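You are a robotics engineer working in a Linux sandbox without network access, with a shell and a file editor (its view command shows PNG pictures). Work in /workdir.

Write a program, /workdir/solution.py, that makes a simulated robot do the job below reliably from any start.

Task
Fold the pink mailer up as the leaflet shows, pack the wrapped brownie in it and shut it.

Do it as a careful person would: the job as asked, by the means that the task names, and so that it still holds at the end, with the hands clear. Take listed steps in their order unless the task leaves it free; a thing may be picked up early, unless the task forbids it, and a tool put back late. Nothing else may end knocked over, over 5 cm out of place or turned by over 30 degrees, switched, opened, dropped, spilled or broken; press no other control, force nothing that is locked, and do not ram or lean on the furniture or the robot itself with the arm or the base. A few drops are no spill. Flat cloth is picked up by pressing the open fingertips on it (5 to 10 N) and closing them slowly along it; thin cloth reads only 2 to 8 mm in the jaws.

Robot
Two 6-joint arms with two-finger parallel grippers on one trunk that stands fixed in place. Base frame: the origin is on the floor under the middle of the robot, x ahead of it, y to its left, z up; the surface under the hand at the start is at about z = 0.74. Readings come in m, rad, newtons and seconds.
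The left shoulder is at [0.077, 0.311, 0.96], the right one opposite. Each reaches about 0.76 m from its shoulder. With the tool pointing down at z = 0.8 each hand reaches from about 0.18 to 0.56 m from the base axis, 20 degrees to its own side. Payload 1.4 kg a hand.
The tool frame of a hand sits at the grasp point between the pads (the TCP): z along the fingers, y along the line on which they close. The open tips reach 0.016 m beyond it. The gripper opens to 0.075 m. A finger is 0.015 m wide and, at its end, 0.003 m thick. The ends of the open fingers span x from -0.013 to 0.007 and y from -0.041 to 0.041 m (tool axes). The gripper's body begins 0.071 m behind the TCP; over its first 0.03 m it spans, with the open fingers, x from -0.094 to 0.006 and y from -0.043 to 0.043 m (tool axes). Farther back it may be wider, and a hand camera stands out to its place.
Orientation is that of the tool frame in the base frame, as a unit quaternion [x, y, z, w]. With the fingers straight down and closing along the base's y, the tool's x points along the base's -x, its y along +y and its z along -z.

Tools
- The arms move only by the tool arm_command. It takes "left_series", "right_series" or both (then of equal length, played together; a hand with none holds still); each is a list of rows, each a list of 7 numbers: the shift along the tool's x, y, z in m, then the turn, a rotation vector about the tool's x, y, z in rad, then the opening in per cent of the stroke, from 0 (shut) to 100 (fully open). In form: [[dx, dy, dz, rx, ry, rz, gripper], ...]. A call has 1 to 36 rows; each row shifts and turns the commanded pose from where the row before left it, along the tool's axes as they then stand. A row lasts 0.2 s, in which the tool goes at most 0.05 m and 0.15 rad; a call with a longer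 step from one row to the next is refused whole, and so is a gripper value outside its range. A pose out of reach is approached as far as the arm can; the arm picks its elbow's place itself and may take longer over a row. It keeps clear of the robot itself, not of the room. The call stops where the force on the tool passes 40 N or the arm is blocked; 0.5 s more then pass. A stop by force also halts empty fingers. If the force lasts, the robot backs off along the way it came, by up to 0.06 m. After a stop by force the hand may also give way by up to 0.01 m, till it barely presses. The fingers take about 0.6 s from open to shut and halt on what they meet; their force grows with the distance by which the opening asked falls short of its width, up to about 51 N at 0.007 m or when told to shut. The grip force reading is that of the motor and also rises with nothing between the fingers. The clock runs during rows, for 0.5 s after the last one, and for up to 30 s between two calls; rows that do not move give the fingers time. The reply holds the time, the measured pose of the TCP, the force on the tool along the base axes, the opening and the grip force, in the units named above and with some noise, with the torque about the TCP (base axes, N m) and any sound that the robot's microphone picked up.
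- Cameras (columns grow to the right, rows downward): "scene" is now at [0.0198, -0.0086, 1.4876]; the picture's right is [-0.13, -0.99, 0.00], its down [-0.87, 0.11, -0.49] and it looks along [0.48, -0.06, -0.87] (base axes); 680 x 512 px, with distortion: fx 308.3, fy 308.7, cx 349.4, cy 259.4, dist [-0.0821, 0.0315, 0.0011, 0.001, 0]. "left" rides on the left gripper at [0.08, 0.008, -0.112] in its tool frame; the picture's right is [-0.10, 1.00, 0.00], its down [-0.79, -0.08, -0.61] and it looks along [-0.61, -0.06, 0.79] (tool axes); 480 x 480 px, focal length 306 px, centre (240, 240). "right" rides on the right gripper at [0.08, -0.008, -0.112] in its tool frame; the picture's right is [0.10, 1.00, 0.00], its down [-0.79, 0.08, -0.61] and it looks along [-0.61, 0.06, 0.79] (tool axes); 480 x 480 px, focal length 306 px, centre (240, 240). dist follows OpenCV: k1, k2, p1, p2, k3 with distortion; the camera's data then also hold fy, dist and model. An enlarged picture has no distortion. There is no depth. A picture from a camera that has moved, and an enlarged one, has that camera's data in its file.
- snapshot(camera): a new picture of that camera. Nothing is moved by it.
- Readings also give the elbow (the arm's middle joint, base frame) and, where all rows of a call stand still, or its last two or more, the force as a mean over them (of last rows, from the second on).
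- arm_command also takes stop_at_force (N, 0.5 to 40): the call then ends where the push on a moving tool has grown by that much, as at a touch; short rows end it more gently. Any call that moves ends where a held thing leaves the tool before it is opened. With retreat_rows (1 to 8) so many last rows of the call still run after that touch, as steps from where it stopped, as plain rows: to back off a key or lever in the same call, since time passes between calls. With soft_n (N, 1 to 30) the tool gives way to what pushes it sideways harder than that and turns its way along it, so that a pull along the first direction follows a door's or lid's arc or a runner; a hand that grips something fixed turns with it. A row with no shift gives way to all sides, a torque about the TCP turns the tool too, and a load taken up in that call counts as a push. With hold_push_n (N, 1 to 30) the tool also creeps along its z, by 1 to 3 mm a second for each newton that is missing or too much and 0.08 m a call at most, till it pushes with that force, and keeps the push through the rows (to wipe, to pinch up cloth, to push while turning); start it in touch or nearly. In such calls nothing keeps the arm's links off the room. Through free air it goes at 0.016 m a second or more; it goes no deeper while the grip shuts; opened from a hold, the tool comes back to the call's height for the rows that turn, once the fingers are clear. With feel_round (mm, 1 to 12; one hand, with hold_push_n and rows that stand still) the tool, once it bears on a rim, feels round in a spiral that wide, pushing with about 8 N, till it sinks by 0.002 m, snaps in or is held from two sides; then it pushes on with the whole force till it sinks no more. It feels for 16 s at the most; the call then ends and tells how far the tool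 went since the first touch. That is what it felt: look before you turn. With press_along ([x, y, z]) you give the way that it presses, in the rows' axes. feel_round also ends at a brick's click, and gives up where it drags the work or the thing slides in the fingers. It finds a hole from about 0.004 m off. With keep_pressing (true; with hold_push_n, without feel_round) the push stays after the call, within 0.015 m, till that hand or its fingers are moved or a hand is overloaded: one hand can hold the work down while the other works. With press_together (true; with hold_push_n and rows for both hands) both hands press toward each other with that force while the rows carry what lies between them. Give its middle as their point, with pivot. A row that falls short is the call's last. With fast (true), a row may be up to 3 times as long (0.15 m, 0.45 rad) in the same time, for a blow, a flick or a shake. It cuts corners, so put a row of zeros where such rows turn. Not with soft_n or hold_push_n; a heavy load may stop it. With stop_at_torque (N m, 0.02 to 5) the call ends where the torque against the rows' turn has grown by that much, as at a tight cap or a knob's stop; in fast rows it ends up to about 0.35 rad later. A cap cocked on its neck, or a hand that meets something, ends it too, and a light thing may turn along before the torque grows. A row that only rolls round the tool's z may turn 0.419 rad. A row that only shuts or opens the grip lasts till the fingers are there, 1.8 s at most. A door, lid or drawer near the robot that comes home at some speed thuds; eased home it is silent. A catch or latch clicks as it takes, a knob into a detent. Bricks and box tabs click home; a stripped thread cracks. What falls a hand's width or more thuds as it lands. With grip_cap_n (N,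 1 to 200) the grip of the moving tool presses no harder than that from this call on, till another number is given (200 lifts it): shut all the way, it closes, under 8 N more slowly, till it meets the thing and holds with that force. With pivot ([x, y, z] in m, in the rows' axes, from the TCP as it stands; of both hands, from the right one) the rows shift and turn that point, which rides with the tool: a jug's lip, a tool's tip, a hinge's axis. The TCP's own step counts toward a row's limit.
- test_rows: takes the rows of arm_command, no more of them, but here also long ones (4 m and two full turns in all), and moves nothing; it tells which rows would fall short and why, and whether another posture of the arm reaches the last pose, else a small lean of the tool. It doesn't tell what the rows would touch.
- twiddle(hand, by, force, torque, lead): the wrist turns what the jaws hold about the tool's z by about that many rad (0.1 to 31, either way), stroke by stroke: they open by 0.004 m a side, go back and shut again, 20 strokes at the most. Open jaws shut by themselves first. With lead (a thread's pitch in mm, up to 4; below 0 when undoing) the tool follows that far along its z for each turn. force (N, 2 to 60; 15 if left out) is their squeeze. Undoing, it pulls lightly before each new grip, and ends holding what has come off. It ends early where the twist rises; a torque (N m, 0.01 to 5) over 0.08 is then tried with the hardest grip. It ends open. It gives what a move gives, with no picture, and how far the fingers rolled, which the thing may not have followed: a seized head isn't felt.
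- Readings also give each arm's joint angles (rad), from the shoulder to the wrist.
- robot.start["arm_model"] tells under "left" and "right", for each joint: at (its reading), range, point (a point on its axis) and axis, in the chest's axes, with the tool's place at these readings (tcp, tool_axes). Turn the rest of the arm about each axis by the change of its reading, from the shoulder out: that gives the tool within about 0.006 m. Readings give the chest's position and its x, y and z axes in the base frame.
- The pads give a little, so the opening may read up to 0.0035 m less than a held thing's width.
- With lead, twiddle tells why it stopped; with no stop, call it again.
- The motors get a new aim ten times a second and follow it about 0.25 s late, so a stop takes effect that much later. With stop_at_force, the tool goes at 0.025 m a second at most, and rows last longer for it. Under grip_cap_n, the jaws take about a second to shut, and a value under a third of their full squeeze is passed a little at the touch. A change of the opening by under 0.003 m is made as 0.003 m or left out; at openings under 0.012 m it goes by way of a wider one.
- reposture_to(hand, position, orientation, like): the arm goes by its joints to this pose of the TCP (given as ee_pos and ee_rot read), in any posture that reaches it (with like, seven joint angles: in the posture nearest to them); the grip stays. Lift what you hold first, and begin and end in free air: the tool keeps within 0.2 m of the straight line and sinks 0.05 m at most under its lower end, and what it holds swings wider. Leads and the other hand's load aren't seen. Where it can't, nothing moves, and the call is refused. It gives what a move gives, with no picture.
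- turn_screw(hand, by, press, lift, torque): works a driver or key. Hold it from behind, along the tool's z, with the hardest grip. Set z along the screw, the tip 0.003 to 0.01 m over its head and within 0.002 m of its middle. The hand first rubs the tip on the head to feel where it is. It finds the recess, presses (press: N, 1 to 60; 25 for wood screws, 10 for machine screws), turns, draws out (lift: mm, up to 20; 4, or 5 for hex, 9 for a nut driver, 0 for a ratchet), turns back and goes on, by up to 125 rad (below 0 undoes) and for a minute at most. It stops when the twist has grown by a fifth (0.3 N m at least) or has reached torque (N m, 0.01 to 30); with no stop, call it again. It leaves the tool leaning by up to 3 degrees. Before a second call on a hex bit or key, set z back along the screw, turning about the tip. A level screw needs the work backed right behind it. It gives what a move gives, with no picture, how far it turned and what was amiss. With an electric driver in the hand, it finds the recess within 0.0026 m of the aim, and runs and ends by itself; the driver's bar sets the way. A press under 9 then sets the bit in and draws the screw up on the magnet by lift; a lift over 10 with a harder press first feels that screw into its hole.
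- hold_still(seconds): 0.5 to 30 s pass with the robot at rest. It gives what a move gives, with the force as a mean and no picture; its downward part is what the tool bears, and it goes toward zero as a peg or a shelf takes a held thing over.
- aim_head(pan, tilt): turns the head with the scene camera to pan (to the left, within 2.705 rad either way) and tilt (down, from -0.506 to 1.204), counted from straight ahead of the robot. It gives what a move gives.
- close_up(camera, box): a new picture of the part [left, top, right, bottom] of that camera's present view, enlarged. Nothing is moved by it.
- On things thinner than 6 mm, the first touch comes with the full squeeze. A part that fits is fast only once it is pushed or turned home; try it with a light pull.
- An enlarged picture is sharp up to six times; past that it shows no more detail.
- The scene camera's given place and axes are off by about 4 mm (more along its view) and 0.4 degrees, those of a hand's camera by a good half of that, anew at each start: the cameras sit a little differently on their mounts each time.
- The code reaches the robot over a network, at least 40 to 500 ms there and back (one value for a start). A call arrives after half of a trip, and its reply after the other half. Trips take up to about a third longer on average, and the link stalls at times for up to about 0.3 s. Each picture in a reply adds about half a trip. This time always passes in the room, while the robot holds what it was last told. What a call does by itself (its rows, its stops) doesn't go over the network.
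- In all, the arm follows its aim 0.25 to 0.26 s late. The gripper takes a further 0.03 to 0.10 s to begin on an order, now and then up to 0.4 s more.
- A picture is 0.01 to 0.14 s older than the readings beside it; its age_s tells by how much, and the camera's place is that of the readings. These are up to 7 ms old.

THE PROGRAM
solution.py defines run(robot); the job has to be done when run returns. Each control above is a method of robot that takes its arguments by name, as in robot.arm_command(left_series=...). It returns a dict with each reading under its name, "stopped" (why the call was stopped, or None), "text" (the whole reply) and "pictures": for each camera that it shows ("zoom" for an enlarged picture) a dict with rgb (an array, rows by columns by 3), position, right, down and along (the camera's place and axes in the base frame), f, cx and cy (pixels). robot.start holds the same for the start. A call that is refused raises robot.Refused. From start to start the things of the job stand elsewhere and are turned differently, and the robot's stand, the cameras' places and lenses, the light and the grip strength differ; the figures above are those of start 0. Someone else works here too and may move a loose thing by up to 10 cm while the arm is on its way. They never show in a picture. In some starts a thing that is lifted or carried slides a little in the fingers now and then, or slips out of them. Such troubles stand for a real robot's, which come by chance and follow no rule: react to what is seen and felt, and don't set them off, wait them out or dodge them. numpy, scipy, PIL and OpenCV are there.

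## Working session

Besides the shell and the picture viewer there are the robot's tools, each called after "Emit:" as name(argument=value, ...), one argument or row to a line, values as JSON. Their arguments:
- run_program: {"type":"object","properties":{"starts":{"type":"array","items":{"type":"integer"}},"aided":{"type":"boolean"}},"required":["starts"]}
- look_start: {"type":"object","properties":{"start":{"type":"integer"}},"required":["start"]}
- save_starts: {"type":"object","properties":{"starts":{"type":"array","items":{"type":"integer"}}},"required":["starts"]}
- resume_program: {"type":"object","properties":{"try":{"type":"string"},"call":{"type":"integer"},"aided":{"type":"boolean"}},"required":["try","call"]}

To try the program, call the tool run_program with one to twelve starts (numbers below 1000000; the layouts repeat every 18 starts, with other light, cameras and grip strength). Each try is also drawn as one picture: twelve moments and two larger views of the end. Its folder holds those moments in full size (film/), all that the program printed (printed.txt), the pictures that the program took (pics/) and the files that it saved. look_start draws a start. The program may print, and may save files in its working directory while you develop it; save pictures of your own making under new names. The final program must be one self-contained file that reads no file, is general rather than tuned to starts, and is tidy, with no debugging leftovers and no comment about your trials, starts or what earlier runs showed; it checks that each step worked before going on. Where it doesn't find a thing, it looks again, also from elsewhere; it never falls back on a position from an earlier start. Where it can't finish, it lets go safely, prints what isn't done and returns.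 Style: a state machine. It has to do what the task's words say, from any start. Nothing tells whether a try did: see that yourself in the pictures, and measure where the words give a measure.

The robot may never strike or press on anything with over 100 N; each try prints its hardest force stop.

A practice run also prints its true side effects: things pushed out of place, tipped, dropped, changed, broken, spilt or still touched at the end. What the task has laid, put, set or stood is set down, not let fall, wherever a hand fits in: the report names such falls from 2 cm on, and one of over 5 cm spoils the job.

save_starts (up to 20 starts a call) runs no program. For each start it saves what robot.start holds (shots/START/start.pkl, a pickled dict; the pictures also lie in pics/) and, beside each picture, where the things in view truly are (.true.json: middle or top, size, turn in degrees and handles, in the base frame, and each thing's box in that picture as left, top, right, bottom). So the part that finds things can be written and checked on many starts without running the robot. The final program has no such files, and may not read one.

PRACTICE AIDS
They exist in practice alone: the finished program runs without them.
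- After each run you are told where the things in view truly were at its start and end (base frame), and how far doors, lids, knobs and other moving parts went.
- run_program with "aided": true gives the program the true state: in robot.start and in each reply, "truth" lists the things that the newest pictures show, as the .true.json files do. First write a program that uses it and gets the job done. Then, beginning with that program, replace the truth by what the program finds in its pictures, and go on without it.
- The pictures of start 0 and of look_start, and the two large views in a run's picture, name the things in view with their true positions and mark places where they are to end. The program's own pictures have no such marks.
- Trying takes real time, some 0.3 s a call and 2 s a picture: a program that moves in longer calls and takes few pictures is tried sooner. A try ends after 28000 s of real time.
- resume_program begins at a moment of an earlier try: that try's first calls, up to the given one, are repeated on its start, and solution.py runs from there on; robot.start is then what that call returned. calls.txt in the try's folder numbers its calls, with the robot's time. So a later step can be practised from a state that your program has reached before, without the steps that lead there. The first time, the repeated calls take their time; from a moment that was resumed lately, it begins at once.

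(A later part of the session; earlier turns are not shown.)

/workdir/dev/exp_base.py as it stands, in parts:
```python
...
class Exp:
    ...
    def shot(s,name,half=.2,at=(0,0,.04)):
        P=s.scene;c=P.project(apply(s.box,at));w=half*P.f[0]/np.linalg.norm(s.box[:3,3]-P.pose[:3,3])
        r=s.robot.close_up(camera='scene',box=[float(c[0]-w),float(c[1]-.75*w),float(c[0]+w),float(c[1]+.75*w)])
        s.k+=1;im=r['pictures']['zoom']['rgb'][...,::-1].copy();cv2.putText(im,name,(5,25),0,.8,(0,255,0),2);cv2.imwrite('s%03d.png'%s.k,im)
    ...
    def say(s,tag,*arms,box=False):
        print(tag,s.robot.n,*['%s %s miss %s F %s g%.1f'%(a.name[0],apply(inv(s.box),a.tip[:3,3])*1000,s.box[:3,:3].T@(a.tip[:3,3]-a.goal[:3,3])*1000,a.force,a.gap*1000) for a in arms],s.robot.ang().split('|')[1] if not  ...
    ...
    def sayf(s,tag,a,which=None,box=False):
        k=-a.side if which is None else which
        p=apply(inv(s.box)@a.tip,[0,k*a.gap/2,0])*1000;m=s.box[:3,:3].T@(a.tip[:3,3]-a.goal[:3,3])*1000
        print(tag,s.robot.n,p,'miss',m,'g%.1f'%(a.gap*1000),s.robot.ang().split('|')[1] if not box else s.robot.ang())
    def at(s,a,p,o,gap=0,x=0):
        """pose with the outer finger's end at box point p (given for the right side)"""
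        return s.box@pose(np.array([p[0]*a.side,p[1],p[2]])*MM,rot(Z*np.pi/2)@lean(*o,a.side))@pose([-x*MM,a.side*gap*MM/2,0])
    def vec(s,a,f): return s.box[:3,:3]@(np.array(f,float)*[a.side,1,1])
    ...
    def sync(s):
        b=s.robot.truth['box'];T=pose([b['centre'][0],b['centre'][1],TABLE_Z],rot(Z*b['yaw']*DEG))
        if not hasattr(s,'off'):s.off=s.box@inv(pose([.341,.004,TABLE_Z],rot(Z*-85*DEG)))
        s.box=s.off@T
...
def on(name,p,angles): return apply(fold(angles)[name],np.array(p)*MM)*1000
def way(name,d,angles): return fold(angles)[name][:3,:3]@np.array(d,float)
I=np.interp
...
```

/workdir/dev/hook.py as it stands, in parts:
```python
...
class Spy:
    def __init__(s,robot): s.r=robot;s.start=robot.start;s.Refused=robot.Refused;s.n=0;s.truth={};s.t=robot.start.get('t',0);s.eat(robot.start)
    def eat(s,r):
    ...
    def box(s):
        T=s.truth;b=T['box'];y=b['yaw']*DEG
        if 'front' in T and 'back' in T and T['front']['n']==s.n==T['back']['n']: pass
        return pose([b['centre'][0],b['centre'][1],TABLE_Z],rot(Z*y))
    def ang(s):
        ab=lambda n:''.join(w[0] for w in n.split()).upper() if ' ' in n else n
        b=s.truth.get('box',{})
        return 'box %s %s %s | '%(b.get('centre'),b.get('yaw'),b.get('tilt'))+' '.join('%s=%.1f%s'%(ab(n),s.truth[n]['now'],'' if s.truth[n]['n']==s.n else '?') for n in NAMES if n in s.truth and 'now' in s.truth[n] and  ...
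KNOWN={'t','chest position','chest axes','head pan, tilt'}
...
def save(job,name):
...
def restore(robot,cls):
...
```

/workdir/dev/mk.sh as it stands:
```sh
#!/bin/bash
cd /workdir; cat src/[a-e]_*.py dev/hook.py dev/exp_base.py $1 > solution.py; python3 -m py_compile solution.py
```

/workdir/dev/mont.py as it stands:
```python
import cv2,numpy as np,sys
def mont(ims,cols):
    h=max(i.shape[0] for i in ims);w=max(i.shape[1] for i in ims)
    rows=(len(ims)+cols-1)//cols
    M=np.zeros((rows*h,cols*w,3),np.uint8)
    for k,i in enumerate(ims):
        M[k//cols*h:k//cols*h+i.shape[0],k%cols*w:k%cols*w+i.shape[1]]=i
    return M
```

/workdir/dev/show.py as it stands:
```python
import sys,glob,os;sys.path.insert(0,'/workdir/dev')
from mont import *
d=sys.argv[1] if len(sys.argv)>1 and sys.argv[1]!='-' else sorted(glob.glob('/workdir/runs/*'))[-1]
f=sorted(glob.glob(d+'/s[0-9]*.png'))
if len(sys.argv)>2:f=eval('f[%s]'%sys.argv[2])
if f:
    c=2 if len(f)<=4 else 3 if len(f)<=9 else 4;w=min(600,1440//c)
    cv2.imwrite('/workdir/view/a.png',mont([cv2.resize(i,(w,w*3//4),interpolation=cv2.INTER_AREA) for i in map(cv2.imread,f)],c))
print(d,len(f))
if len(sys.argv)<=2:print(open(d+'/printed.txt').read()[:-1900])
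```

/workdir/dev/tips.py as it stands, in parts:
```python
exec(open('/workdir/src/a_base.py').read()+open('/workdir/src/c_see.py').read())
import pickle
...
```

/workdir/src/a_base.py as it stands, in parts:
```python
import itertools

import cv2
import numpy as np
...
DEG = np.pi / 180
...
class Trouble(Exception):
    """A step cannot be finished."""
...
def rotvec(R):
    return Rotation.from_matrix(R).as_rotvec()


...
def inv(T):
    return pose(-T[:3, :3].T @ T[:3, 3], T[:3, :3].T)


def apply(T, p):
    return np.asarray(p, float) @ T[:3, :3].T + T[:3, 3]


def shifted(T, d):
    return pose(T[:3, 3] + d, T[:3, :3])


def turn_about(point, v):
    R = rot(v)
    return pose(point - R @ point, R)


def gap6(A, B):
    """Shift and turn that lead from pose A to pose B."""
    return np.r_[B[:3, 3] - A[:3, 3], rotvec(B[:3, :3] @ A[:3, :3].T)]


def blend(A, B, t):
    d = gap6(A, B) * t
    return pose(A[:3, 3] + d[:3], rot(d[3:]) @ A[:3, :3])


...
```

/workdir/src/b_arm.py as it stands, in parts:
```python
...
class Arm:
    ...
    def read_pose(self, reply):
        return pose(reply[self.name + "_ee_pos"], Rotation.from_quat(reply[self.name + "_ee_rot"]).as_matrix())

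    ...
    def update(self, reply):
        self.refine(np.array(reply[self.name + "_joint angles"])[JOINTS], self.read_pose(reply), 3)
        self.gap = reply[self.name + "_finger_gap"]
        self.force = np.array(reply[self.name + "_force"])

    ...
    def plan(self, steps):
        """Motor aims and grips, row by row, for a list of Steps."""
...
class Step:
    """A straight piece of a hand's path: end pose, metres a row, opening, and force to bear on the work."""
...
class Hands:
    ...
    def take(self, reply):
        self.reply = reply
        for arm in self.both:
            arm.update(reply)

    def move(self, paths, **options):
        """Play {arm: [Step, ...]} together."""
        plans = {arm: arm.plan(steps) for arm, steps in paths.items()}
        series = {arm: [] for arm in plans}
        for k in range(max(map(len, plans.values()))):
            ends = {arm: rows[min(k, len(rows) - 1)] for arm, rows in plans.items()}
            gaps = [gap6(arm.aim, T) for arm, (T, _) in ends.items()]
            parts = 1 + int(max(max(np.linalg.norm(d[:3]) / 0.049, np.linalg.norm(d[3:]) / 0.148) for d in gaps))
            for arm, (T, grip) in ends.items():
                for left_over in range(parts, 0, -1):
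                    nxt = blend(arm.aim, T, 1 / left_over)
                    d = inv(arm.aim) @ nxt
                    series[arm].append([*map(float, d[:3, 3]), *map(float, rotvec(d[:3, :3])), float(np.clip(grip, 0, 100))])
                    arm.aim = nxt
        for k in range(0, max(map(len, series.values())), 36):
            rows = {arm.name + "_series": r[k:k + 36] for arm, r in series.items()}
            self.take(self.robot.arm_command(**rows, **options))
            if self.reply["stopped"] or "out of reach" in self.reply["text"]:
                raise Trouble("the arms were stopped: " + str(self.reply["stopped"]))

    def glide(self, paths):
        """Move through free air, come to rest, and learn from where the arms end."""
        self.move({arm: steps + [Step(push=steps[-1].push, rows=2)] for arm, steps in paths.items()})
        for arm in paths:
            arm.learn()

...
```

Emit:
resume_program(
  try="033_start5",
  call=136,
  aided=true,
)

```text
start 5: the program ran to its end; ended at 439 s after 37 calls; force stops 0; side effects: mailer front is still touched; picture: runs/034_start5/film.png
truly, at the start (base frame, m): pink mailer middle [0.341, 0.004, 0.741], turned -85.0 degrees; wrapped brownie middle [0.446, -0.252, 0.754], turned -179.0 degrees; pink mailer inside top [0.345, 0.005, 0.743], turned -85.0 degrees; pink mailer left outer wall middle [0.33, 0.121, 0.741], turned to -0.0 degrees (shut 90.0, open 0.0); pink mailer left wall top middle [0.327, 0.153, 0.741], turned to 0.0 degrees (shut 90.0, open 0.0); pink mailer left front ear middle [0.247, 0.106, 0.741], turned to -0.0 degrees (shut 90.0, open 0.0); pink mailer left inner wall middle [0.324, 0.185, 0.741], turned to 0.0 degrees (shut 90.0, open 0.0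); pink mailer left back ear middle [0.415, 0.121, 0.741], turned to 0.0 degrees (shut 90.0, open 0.0); pink mailer front wall middle [0.256, -0.003, 0.741], turned to 0.0 degrees (shut 90.0, open 0.0); pink mailer back wall middle [0.426, 0.012, 0.741], turned to -0.0 degrees (shut 90.0, open 0.0); pink mailer left lid wing middle [0.501, 0.117, 0.741], turned to 0.0 degrees (shut 90.0, open 0.0); pink mailer lid middle [0.509, 0.02, 0.741], turned to -0.0 degrees (shut 90.0, open 0.0); pink mailer right outer wall middle [0.351, -0.113, 0.741], turned to -0.0 degrees (shut 90.0, open 0.0); pink mailer right front ear middle [0.267, -0.113, 0.741], turned to -0.0 degrees (shut 90.0, open 0.0); pink mailer right back ear middle [0.434, -0.098, 0.741], turned to 0.0 degrees (shut 90.0, open 0.0); pink mailer right wall top middle [0.354, -0.145, 0.741], turned to 0.0 degrees (shut 90.0, open 0.0)
truly, at the end (base frame, m): pink mailer middle [0.39, 0.001, 0.741], turned -86.0 degrees; wrapped brownie middle [0.446, -0.252, 0.754], turned -179.0 degrees; pink mailer inside top [0.394, 0.001, 0.743], turned -86.0 degrees; pink mailer left front ear middle [0.352, 0.082, 0.769], turned to 92.4 degrees (shut 90.0, open 0.0); pink mailer front wall middle [0.333, -0.004, 0.77], turned to 89.8 degrees (shut 90.0, open 0.0); pink mailer right inner wall middle [0.403, -0.181, 0.742], turned to -0.0 degrees (shut 90.0, open 0.0); pink mailer right wall top middle [0.401, -0.149, 0.742], turned to 0.7 degrees (shut 90.0, open 0.0); pink mailer left outer wall middle [0.381, 0.118, 0.742], turned to 0.7 degrees (shut 90.0, open 0.0); pink mailer right outer wall middle [0.398, -0.117, 0.742], turned to 0.1 degrees (shut 90.0, open 0.0); pink mailer right back ear middle [0.44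, -0.082, 0.777], turned to 86.5 degrees (shut 90.0, open 0.0); pink mailer left back ear middle [0.428, 0.09, 0.777], turned to 86.5 degrees (shut 90.0, open 0.0); pink mailer right front ear middle [0.364, -0.085, 0.769], turned to 92.8 degrees (shut 90.0, open 0.0); pink mailer left wall top middle [0.379, 0.15, 0.742], turned to 0.5 degrees (shut 90.0, open 0.0); pink mailer right lid wing middle [0.497, -0.09, 0.847], turned to 0.0 degrees (shut 90.0, open 0.0); pink mailer back wall middle [0.457, 0.005, 0.768], turned to 67.3 degrees (shut 90.0, open 0.0); pink mailer left inner wall middle [0.377, 0.182, 0.743], turned to -0.0 degrees (shut 90.0, open 0.0)
truly, parts that move: pink mailer left outer wall turns from 90 (shut) to 0 (open) degrees: -0 at the start, -0 to 0.9 on the way, 0.7 at the end; pink mailer left wall top turns from 90 (shut) to 0 (open) degrees: 0 at the start, 0 to 0.8 on the way, 0.5 at the end; pink mailer left front ear turns from 90 (shut) to 0 (open) degrees: -0 at the start, -0 to 172 on the way, 92.4 at the end; pink mailer left inner wall turns from 90 (shut) to 0 (open) degrees: 0 at the start, 0 to 0 on the way, -0 at the end; pink mailer left back ear turns from 90 (shut) to 0 (open) degrees: 0 at the start, -40.1 to 162.3 on the way, 86.5 at the end; pink mailer front wall turns from 90 (shut) to 0 (open) degrees: 0 at the start, 0 to 89.8 on the way, 89.8 at the end; pink mailer back wall turns from 90 (shut) to 0 (open) degrees: -0 at the start, -0 to 84.3 on the way, 67.3 at the end; pink mailer left lid wing turns from 90 (shut) to 0 (open) degrees: 0 at the start, 0 to 15.1 on the way, 14.5 at the end
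restored /workdir/state/pinchR_136_343.4_240313572.pkl 0.0200
front 139 l [-89.9 -19.6  24.4] miss [ 0.8 -0.9  1.4] F [-5.4  2.2  5.7] g0.0  front=89.1 back=81.5 lid=1.0 RFE=16.9 RBE=-18.3 RT=0.8 LFE=85.1 LBE=-18.3 LW=15.1 LO=0.9 LT=0.6
front 140 l [-51.4 -43.2  21.5] miss [-2.1  1.1 -1.5] F [3.5 2.  4.5] g0.0  front=89.2 back=81.4 lid=1.0 RFE=16.9 RBE=-18.3 RT=0.8 LFE=172.0 LBE=-18.3 LW=15.1 LO=0.8 LT=0.6
out 143 box [0.388, 0.001, 0.741] -86.0 0 | front=89.1 back=80.9 lid=1.0 RFE=16.9 RBE=-18.3 RT=0.8 LFE=92.5 LBE=-18.3 LW=14.5 LO=0.8 LT=0.6
back 146 l [-89.7  21.2  28.3] miss [ 1.  -1.4 -0.4] F [ 5.2 -0.4 -6. ] g0.0  front=89.2 back=84.3 lid=0.8 RFE=16.9 RBE=-18.3 RT=0.8 LFE=92.5 LBE=87.3 LW=14.5 LO=0.8 LT=0.6
back 147 l [-45.4  49.2  27.7] miss [3.9 1.4 3. ] F [-8.5  4.2  2.8] g0.0  front=89.1 back=72.8 lid=0.8 RFE=16.9 RBE=-18.2 RT=0.8 LFE=92.5 LBE=162.3 LW=14.5 LO=0.8 LT=0.6
out 150 box [0.389, 0.0, 0.741] -87.0 0 | front=89.1 back=72.8 lid=0.8? RFE=16.9 RBE=-18.1 RT=0.8 LFE=92.5 LBE=86.6 LW=14.5 LO=0.8 LT=0.6
pinch 157 l [-40.9 -56.5  29.5] miss [-0.9 -0.  -0.5] F [-5.9  4.3  8.2] g2.4 r [ 38.6 -57.8  37.6] miss [-2.1  2.9  4.1] F [-0.4 -1.9 11.8] g2.6 box [0.389, 0.0, 0.741] -87.0 0 | front=89.4 back=72.8 lid=0.8 RFE=16.9 RBE=-18.1 RT=0.8 LFE=92.4 LBE=86.6 LW=14.5? LO=0.7 LT=0.6
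swap 158 box [0.389, 0.0, 0.741] -87.0 0 | front=89.7 back=72.8 lid=0.8? RFE=16.9 RBE=-18.1 RT=0.8 LFE=92.4 LBE=86.6 LW=14.5? LO=0.7 LT=0.6
== ckpt pinchL call 158 t 400.4
front 161 r [ 90.9 -21.   22.8] miss [ 0.2 -2.3 -0.2] F [-7.6 -1.4  4.7] g0.0  front=89.7 back=72.8 lid=0.8? RFE=85.3 RBE=-18.1 RT=0.8 LFE=92.4 LBE=86.6 LW=14.5? LO=0.7 LT=0.6
front 162 r [ 49.4 -43.7  22.2] miss [ 0.1  0.6 -0.8] F [ 4.3 -3.3  4.2] g0.0  front=89.8 back=72.8 lid=0.8? RFE=172.0 RBE=-18.1 RT=0.8 LFE=92.4 LBE=86.6 LW=14.5? LO=0.7 LT=0.6
out 165 box [0.389, 0.0, 0.741] -87.0 0 | front=89.8 back=72.8 lid=0.8? RFE=92.8 RBE=-18.1 RT=0.8 LFE=92.4 LBE=86.6 LW=14.5? LO=0.7 LT=0.6
back 168 r [90.1 24.8 31.5] miss [-0.6 -2.  -1.7] F [ 7.1 -0.2 -5. ] g0.0  front=89.8 back=80.1 lid=0.7 RFE=92.8 RBE=88.2 RT=0.8 LFE=92.4 LBE=86.5 LW=14.5? LO=0.7 LT=0.6
back 169 r [48.  52.8 28.3] miss [-1.4  1.6  2.6] F [-7.6 -5.6  3. ] g0.0  front=89.8 back=67.2 lid=0.7 RFE=92.8 RBE=161.7 RT=0.8 LFE=92.4 LBE=86.5 LW=14.5? LO=0.7 LT=0.6
out 172 box [0.39, 0.001, 0.741] -86.0 0 | front=89.8 back=67.3 lid=0.7? RFE=92.8 RBE=86.5 RT=0.7 LFE=92.4 LBE=86.5 LW=14.5? LO=0.7 LT=0.5
== ckpt ears call 173 t 438.7
```

```bash
cd /workdir; cat >> dev/exp_base.py <<'E'
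def side_step(s,a,t,f,F=1,S=185):
    an={'right outer':t,'right top':f/2,'right inner':f/2};C=on('right inner',(S,-5,-1.5),an);O=np.array([90.5,-5,28])
    g=np.linalg.norm(C-O);l=min(60,np.degrees(np.arctan2(C[2]-O[2],O[0]-C[0])))
    if f<60:l=I(t,[0,45],[57,60]);g=I(t+f,[40,110],[0,63])
    C[2]=max(C[2],4);Fn=F*I(f,[10,25,110,150],[1.2,3,3,0])
    return Step(s.at(a,C,(max(l,0),I(t,[0,60],[0,30]),0),-g),.008,g/.75,push=s.vec(a,way('right inner',(0,0,Fn),an)))
def side(s,a,b):
    H=s.hands;o=(57,0,0)
    H.move({a:[Step(s.at(a,(235,-5,40),o),.025,0)]})
    T0=b.goal;ax=s.box[:3,1]*-a.side
    H.glide({b:[Step(rows=2),Step(shifted(turn_about(apply(s.box,[-.088*a.side,0,0]),ax*7*DEG)@T0,.003*Z),.004,rows=4)],a:[Step(s.at(a,(228,-5,4),o),.01)]});s.say('tilt',a,b,box=True)
    H.move({a:[Step(s.at(a,(185,-5,4),o),.008)]});s.shot('under')
    H.move({b:[Step(T0,.004,rows=4),Step(push=-8*Z,rows=2)]});s.say('down',box=True);s.sync()
    for P in([(t,8*min(1,t/15)) for t in range(0,91,10)],[(90,f) for f in range(20,91,10)],[(90,f) for f in range(100,141,10)],[(90,f) for f in (150,160,170,180,180)]):
        H.move({a:[side_step(s,a,*p) for p in P]});s.sayf('roll',a,box=True);s.shot('roll')
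    H.move({a:[Step(grip=0,rows=4)]});s.sayf('pinch',a,box=True);s.shot('pinch')
E
cat > dev/e.py <<'E'
def run(robot):
    s,tag=restore(robot,Exp)
    L,R=s.left,s.right;H=s.hands;s.sync()
    side(s,R,L);save(s,'sideR')
E
dev/mk.sh dev/e.py
```

```text
(no output)
```

Emit:
resume_program(
  try="034_start5",
  call=173,
  aided=true,
)

```text
start 5: the program crashed; ended at 464 s after 10 calls; force stops 0; side effects: mailer front is still touched; mailer right side is still touched; mailer right inner is still touched; picture: runs/035_start5/film.png
truly, at the start (base frame, m): pink mailer middle [0.341, 0.004, 0.741], turned -85.0 degrees; wrapped brownie middle [0.446, -0.252, 0.754], turned -179.0 degrees; pink mailer inside top [0.345, 0.005, 0.743], turned -85.0 degrees; pink mailer left outer wall middle [0.33, 0.121, 0.741], turned to -0.0 degrees (shut 90.0, open 0.0); pink mailer left wall top middle [0.327, 0.153, 0.741], turned to 0.0 degrees (shut 90.0, open 0.0); pink mailer left front ear middle [0.247, 0.106, 0.741], turned to -0.0 degrees (shut 90.0, open 0.0); pink mailer left inner wall middle [0.324, 0.185, 0.741], turned to 0.0 degrees (shut 90.0, open 0.0); pink mailer left back ear middle [0.415, 0.121, 0.741], turned to 0.0 degrees (shut 90.0, open 0.0); pink mailer front wall middle [0.256, -0.003, 0.741], turned to 0.0 degrees (shut 90.0, open 0.0); pink mailer back wall middle [0.426, 0.012, 0.741], turned to -0.0 degrees (shut 90.0, open 0.0); pink mailer left lid wing middle [0.501, 0.117, 0.741], turned to 0.0 degrees (shut 90.0, open 0.0); pink mailer lid middle [0.509, 0.02, 0.741], turned to -0.0 degrees (shut 90.0, open 0.0); pink mailer right outer wall middle [0.351, -0.113, 0.741], turned to -0.0 degrees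 (shut 90.0, open 0.0); pink mailer right front ear middle [0.267, -0.113, 0.741], turned to -0.0 degrees (shut 90.0, open 0.0); pink mailer right back ear middle [0.434, -0.098, 0.741], turned to 0.0 degrees (shut 90.0, open 0.0); pink mailer right wall top middle [0.354, -0.145, 0.741], turned to 0.0 degrees (shut 90.0, open 0.0)
truly, at the end (base frame, m): pink mailer middle [0.393, 0.004, 0.741], turned -86.0 degrees; wrapped brownie middle [0.445, -0.217, 0.754], turned 172.0 degrees; pink mailer inside top [0.397, 0.005, 0.743], turned -86.0 degrees; pink mailer right wall top middle [0.399, -0.082, 0.803], turned to 31.8 degrees (shut 90.0, open 0.0); pink mailer right inner wall middle [0.397, -0.056, 0.789], turned to 92.1 degrees (shut 90.0, open 0.0); pink mailer right outer wall middle [0.399, -0.084, 0.771], turned to 90.1 degrees (shut 90.0, open 0.0); pink mailer right front ear middle [0.367, -0.081, 0.77], turned to 92.8 degrees (shut 90.0, open 0.0); pink mailer left front ear middle [0.354, 0.086, 0.77], turned to 92.3 degrees (shut 90.0, open 0.0); pink mailer front wall middle [0.336, 0.0, 0.77], turned to 89.2 degrees (shut 90.0, open 0.0); pink mailer right back ear middle [0.443, -0.076, 0.777], turned to 92.7 degrees (shut 90.0, open 0.0); pink mailer left outer wall middle [0.384, 0.122, 0.742], turned to 0.9 degrees (shut 90.0, open 0.0); pink mailer left back ear middle [0.43, 0.094, 0.777], turned to 86.4 degrees (shut 90.0, open 0.0); pink mailer back wall middle [0.46, 0.009, 0.768], turned to 67.6 degrees (shut 90.0, open 0.0); pink mailer right lid wing middle [0.499, -0.086, 0.847], turned to 0.0 degrees (shut 90.0, open 0.0); pink mailer left wall top middle [0.382, 0.154, 0.742], turned to 0.5 degrees (shut 90.0, open 0.0); pink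 mailer lid middle [0.491, 0.012, 0.846], turned to 0.6 degrees (shut 90.0, open 0.0)
truly, parts that move: pink mailer left outer wall turns from 90 (shut) to 0 (open) degrees: -0 at the start, -0 to 6.8 on the way, 0.9 at the end; pink mailer left wall top turns from 90 (shut) to 0 (open) degrees: 0 at the start, 0 to 0.6 on the way, 0.5 at the end; pink mailer left front ear turns from 90 (shut) to 0 (open) degrees: -0 at the start, -0 to 172 on the way, 92.3 at the end; pink mailer left inner wall turns from 90 (shut) to 0 (open) degrees: 0 at the start, 0 to 0 on the way, -0 at the end; pink mailer left back ear turns from 90 (shut) to 0 (open) degrees: 0 at the start, -40.1 to 162.3 on the way, 86.4 at the end; pink mailer front wall turns from 90 (shut) to 0 (open) degrees: 0 at the start, 0 to 89.9 on the way, 89.2 at the end; pink mailer back wall turns from 90 (shut) to 0 (open) degrees: -0 at the start, -0 to 84.3 on the way, 67.6 at the end; pink mailer left lid wing turns from 90 (shut) to 0 (open) degrees: 0 at the start, 0 to 15.1 on the way, 14.5 at the end
restored /workdir/state/ears_173_438.7_240548506.pkl 0.0220
tilt 175 r [223.   -4.4  27.7] miss [-5.   0.6 23.7] F [ 0.5 -4.  10.2] g0.0 l [-44.4 -56.6  38.9] miss [-0.4  0.2  0.2] F [ 5.5 -3.9 -3.3] g2.4 box [0.389, 0.002, 0.754] -86.0 7 | front=87.4 back=67.3 lid=0.7? RFE=92.8 RBE=86.5 RT=0.7 LFE=92.4 LBE=86.5 LW=14.5 LO=6.8 LT=0.5
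down 178 box [0.392, 0.004, 0.741] -86.0 0 | front=89.0 back=67.6 lid=0.7? RFE=92.8 RBE=86.5 RO=13.6 RT=7.5 RI=6.7 LFE=92.3 LBE=86.4 LW=14.5? LO=0.9 LT=0.5
roll 179 [111.2  -7.7  53.3] miss [-1.2 -2.8  0.3] g52.4 box [0.392, 0.004, 0.741] -86.0 0 | front=89.2 back=67.6 lid=0.7? RFE=92.8 RBE=90.2 RO=90.2 RT=6.3 RI=5.6 LFE=92.3 LBE=86.4 LW=14.5? LO=0.9 LT=0.5
roll 181 [92.4 -5.9 28.7] miss [ 1.6 -0.7  1.5] g56.8 box [0.392, 0.004, 0.741] -86.0 0 | front=89.2 back=67.8 lid=0.6 RFE=93.9 RBE=101.1 RO=90.6 RT=59.3 RI=20.7 LFE=92.3 LBE=86.4 LW=14.5? LO=0.9 LT=0.5
   >> 183 ['stopped in row 10 (right hand): the held thing left the tool; the commanded pose is now the measured one']
Traceback (most recent call last):
  File "solution.py", line 690, in run
    side(s,R,L);save(s,'sideR')
    ~~~~^^^^^^^
  File "solution.py", line 685, in side
    H.move({a:[side_step(s,a,*p) for p in P]});s.sayf('roll',a,box=True);s.shot('roll')
    ~~~~~~^^^^^^^^^^^^^^^^^^^^^^^^^^^^^^^^^^^^
  File "solution.py", line 284, in move
    raise Trouble("the arms were stopped: " + str(self.reply["stopped"]))
<run_path>.Trouble: the arms were stopped: stopped in row 10 (right hand): the held thing left the tool; the commanded pose is now the measured one
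```

```bash
cd /workdir; python3 dev/show.py
```

```text
/workdir/runs/035_start5 3
```

View /workdir/view/a.png

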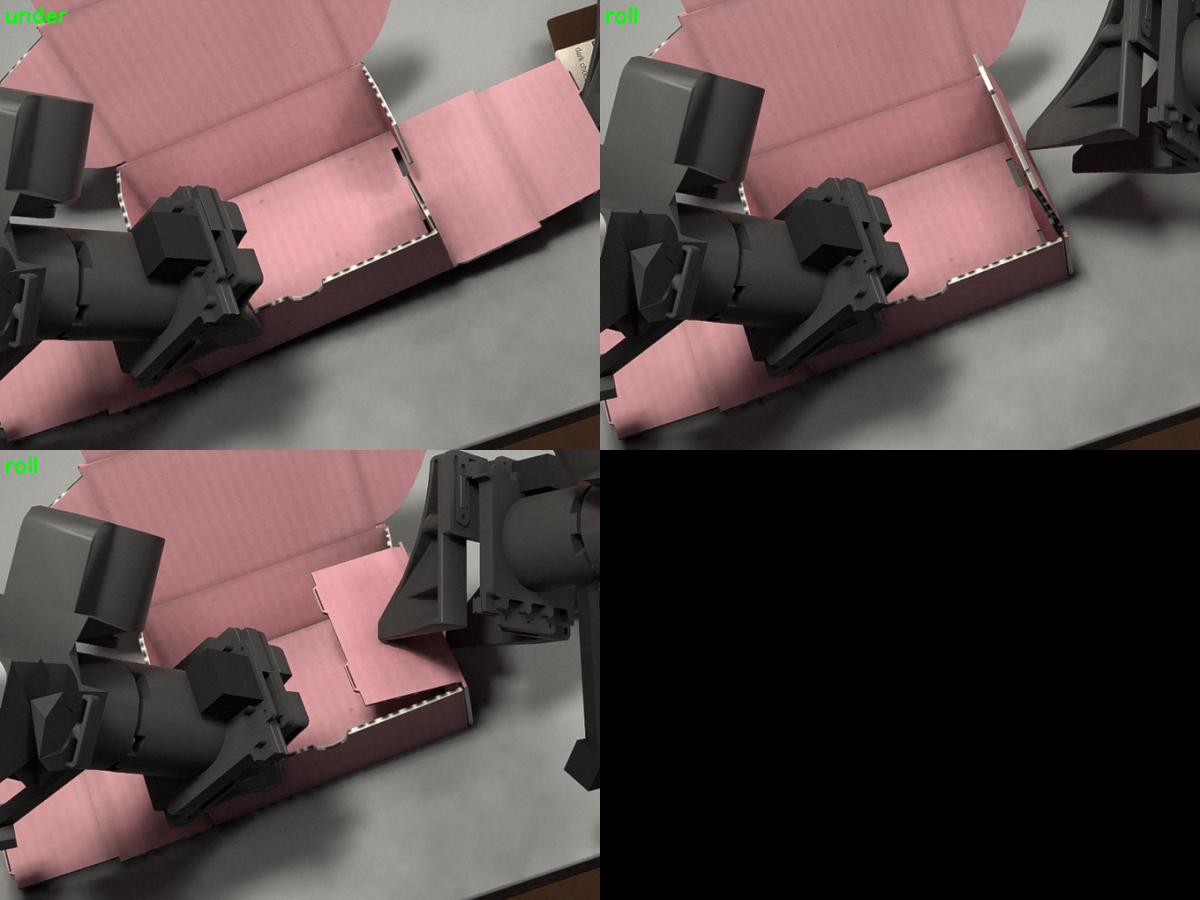

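```bash
cd /workdir; python3 - <<'E'
s=open('src/b_arm.py').read()
a=s.index("    def move(self, paths");b=s.index("    def glide(")
s=s[:a]+'''    def move(self, paths):
        """Play {arm: [Step, ...]} together."""
        plans = {arm: arm.plan(steps) for arm, steps in paths.items()}
        count = max(map(len, plans.values()))
        todo = [{arm: rows[min(k, len(rows) - 1)] for arm, rows in plans.items()} for k in range(count)]
        while todo:
            series, source = {arm.name + "_series": [] for arm in plans}, []
            for k, ends in enumerate(todo):
                gaps = [gap6(arm.aim, T) for arm, (T, _) in ends.items()]
                parts = 1 + int(max(max(np.linalg.norm(d[:3]) / 0.049, np.linalg.norm(d[3:]) / 0.148) for d in gaps))
                if len(source) + parts > 36:
                    break
                source += [k] * parts
                for (arm, (T, grip)), left_over in itertools.product(ends.items(), range(parts, 0, -1)):
                    step = inv(arm.aim) @ blend(arm.aim, T, 1 / left_over)
                    series[arm.name + "_series"].append(np.r_[step[:3, 3], rotvec(step[:3, :3]), np.clip(grip, 0, 100)].tolist())
                    arm.aim = arm.aim @ step
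            self.take(self.robot.arm_command(**series))
            stop = self.reply["stopped"]
            if stop:
                for arm in plans:
                    arm.aim = arm.read_pose(self.reply)
                if "left the tool" not in stop:
                    raise Trouble("the arms were " + stop)
                source = source[:int(re.search(r"row (\\d+)", stop)[1])]
            elif "out of reach" in self.reply["text"]:
                raise Trouble("a pose was out of reach")
            todo = todo[source[-1] + 1:]

'''+s[b:]
open('src/b_arm.py','w').write(s)
s=open('src/a_base.py').read().replace("import itertools\n","import itertools\nimport re\n");open('src/a_base.py','w').write(s)
s=open('dev/exp_base.py').read()
s=s.replace("s.sayf('roll',a,box=True);s.shot('roll')","s.sayf('roll',a);print(b.force);s.shot('roll')").replace("(235,-5,40)","(235,-25,40)").replace("(228,-5,4)","(228,-35,4)").replace("(185,-5,4)","(185,-25,4)")
s+='''def nudge(s,a):
    H=s.hands;o=(65,-8,0)
    H.move({a:[Step(s.at(a,(170,60,60),o),.025,0),Step(s.at(a,(150,115,50),o),.02),Step(s.at(a,(65,110,40),o),.02),Step(s.at(a,(65,56,42),o),.008,push=s.vec(a,(0,-2,0)))]});s.say('nudge',a)
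    H.move({a:[Step(s.at(a,(65,80,42),o),.004),Step(s.at(a,(160,90,50),o),.02),Step(s.at(a,(170,0,70),o),.02)]});s.say('nudged',a)
'''
open('dev/exp_base.py','w').write(s)
s=open('dev/hook.py').read()
s=s.replace("if n in s.truth and 'now' in s.truth[n] and abs(s.truth[n]['now'])>=.5)","if n in s.truth and 'now' in s.truth[n] and abs(s.truth[n]['now']-s.said.get(n,0))>=1.5 and not s.said.update({n:s.truth[n]['now']}))").replace("s.r=robot;","s.r=robot;s.said={};")
open('dev/hook.py','w').write(s)
E
cat > dev/e.py <<'E'
def run(robot):
    s,tag=restore(robot,Exp)
    L,R=s.left,s.right;H=s.hands;s.sync()
    nudge(s,R);save(s,'nudged')
    side(s,R,L);save(s,'sideR')
E
dev/mk.sh dev/e.py
```

```text
(no output)
```

Emit:
resume_program(
  try="034_start5",
  call=173,
  aided=true,
)

```text
start 5: the program crashed; ended at 439 s after 0 calls; force stops 0; side effects: mailer front is still touched; picture: runs/036_start5/film.png
truly, at the start (base frame, m): pink mailer middle [0.341, 0.004, 0.741], turned -85.0 degrees; wrapped brownie middle [0.446, -0.252, 0.754], turned -179.0 degrees; pink mailer inside top [0.345, 0.005, 0.743], turned -85.0 degrees; pink mailer left outer wall middle [0.33, 0.121, 0.741], turned to -0.0 degrees (shut 90.0, open 0.0); pink mailer left wall top middle [0.327, 0.153, 0.741], turned to 0.0 degrees (shut 90.0, open 0.0); pink mailer left front ear middle [0.247, 0.106, 0.741], turned to -0.0 degrees (shut 90.0, open 0.0); pink mailer left inner wall middle [0.324, 0.185, 0.741], turned to 0.0 degrees (shut 90.0, open 0.0); pink mailer left back ear middle [0.415, 0.121, 0.741], turned to 0.0 degrees (shut 90.0, open 0.0); pink mailer front wall middle [0.256, -0.003, 0.741], turned to 0.0 degrees (shut 90.0, open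 0.0); pink mailer back wall middle [0.426, 0.012, 0.741], turned to -0.0 degrees (shut 90.0, open 0.0); pink mailer left lid wing middle [0.501, 0.117, 0.741], turned to 0.0 degrees (shut 90.0, open 0.0); pink mailer lid middle [0.509, 0.02, 0.741], turned to -0.0 degrees (shut 90.0, open 0.0); pink mailer right outer wall middle [0.351, -0.113, 0.741], turned to -0.0 degrees (shut 90.0, open 0.0); pink mailer right front ear middle [0.267, -0.113, 0.741], turned to -0.0 degrees (shut 90.0, open 0.0); pink mailer right back ear middle [0.434, -0.098, 0.741], turned to 0.0 degrees (shut 90.0, open 0.0); pink mailer right wall top middle [0.354, -0.145, 0.741], turned to 0.0 degrees (shut 90.0, open 0.0)
truly, at the end (base frame, m): pink mailer middle [0.39, 0.001, 0.741], turned -86.0 degrees; wrapped brownie middle [0.446, -0.252, 0.754], turned -179.0 degrees; pink mailer inside top [0.394, 0.001, 0.743], turned -86.0 degrees; pink mailer left front ear middle [0.352, 0.082, 0.769], turned to 92.4 degrees (shut 90.0, open 0.0); pink mailer front wall middle [0.333, -0.004, 0.77], turned to 89.8 degrees (shut 90.0, open 0.0); pink mailer right inner wall middle [0.403, -0.181, 0.742], turned to -0.0 degrees (shut 90.0, open 0.0); pink mailer right wall top middle [0.401, -0.149, 0.742], turned to 0.7 degrees (shut 90.0, open 0.0); pink mailer left outer wall middle [0.381, 0.118, 0.742], turned to 0.7 degrees (shut 90.0, open 0.0); pink mailer right outer wall middle [0.398, -0.117, 0.742], turned to 0.1 degrees (shut 90.0, open 0.0); pink mailer right back ear middle [0.44, -0.082, 0.777], turned to 86.5 degrees (shut 90.0, open 0.0); pink mailer left back ear middle [0.428, 0.09, 0.777], turned to 86.5 degrees (shut 90.0, open 0.0); pink mailer right front ear middle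 [0.364, -0.085, 0.769], turned to 92.8 degrees (shut 90.0, open 0.0); pink mailer left wall top middle [0.379, 0.15, 0.742], turned to 0.5 degrees (shut 90.0, open 0.0); pink mailer right lid wing middle [0.497, -0.09, 0.847], turned to 0.0 degrees (shut 90.0, open 0.0); pink mailer back wall middle [0.457, 0.005, 0.768], turned to 67.3 degrees (shut 90.0, open 0.0); pink mailer left inner wall middle [0.377, 0.182, 0.743], turned to -0.0 degrees (shut 90.0, open 0.0)
truly, parts that move: pink mailer left outer wall turns from 90 (shut) to 0 (open) degrees: -0 at the start, -0 to 0.7 on the way, 0.7 at the end; pink mailer left wall top turns from 90 (shut) to 0 (open) degrees: 0 at the start, 0 to 0.5 on the way, 0.5 at the end; pink mailer left front ear turns from 90 (shut) to 0 (open) degrees: -0 at the start, -0 to 92.4 on the way, 92.4 at the end; pink mailer left inner wall turns from 90 (shut) to 0 (open) degrees: 0 at the start, 0 to 0 on the way, -0 at the end; pink mailer left back ear turns from 90 (shut) to 0 (open) degrees: 0 at the start, 0 to 86.5 on the way, 86.5 at the end; pink mailer front wall turns from 90 (shut) to 0 (open) degrees: 0 at the start, 0 to 89.8 on the way, 89.8 at the end; pink mailer back wall turns from 90 (shut) to 0 (open) degrees: -0 at the start, -0 to 67.3 on the way, 67.3 at the end; pink mailer left lid wing turns from 90 (shut) to 0 (open) degrees: 0 at the start, 0 to 0 on the way, 0 at the end
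restored /workdir/state/ears_173_438.7_240548506.pkl 0.0220
Traceback (most recent call last):
  File "solution.py", line 704, in run
    nudge(s,R);save(s,'nudged')
    ~~~~~^^^^^
  File "solution.py", line 699, in nudge
    H.move({a:[Step(s.at(a,(170,60,60),o),.025,0),Step(s.at(a,(150,115,50),o),.02),Step(s.at(a,(65,110,40),o),.02),Step(s.at(a,(65,56,42),o),.008,push=s.vec(a,(0,-2,0)))]});s.say('nudge',a)
    ~~~~~~^^^^^^^^^^^^^^^^^^^^^^^^^^^^^^^^^^^^^^^^^^^^^^^^^^^^^^^^^^^^^^^^^^^^^^^^^^^^^^^^^^^^^^^^^^^^^^^^^^^^^^^^^^^^^^^^^^^^^^^^^^^^^^^^^^^^^^^^^^^^^^^^^^^^^^^^^^^^^^^^^^
  File "solution.py", line 269, in move
    plans = {arm: arm.plan(steps) for arm, steps in paths.items()}
                  ~~~~~~~~^^^^^^^
  File "solution.py", line 213, in plan
    raise Trouble(f"the {self.name} hand cannot reach {np.round(end[:3, 3], 3)}")
<run_path>.Trouble: the right hand cannot reach [ 0.5 -0.2  0.8]
```

```bash
cd /workdir; ls dev src runs | head -100
```

```text
dev:
__pycache__
cal0.pkl
cal0.py
cal1.py
chk.py
e.py
e_front.py
exp_base.py
fr.py
geo.py
hook.py
ident.py
ident2.py
kin.py
lib.py
lib0.py
mk.sh
mont.py
opt.py
show.py
t.py
tips.py
vis0.py

runs:
002_start0
003_start5
004_start5
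005_start5
006_start5
006_start7
007_start5
008_start5
009_start0
010_start5
011_start5
012_start5
013_start5
014_start5
015_start5
016_start5
017_start5
018_start5
019_start5
020_start5
021_start5
022_start5
023_start5
024_start5
025_start5
026_start5
027_start5
028_start5
029_start5
030_start5
031_start5
032_start5
033_start5
034_start5
035_start5
036_start5

src:
a_base.py
b_arm.py
c_see.py
d_mailer.py
```

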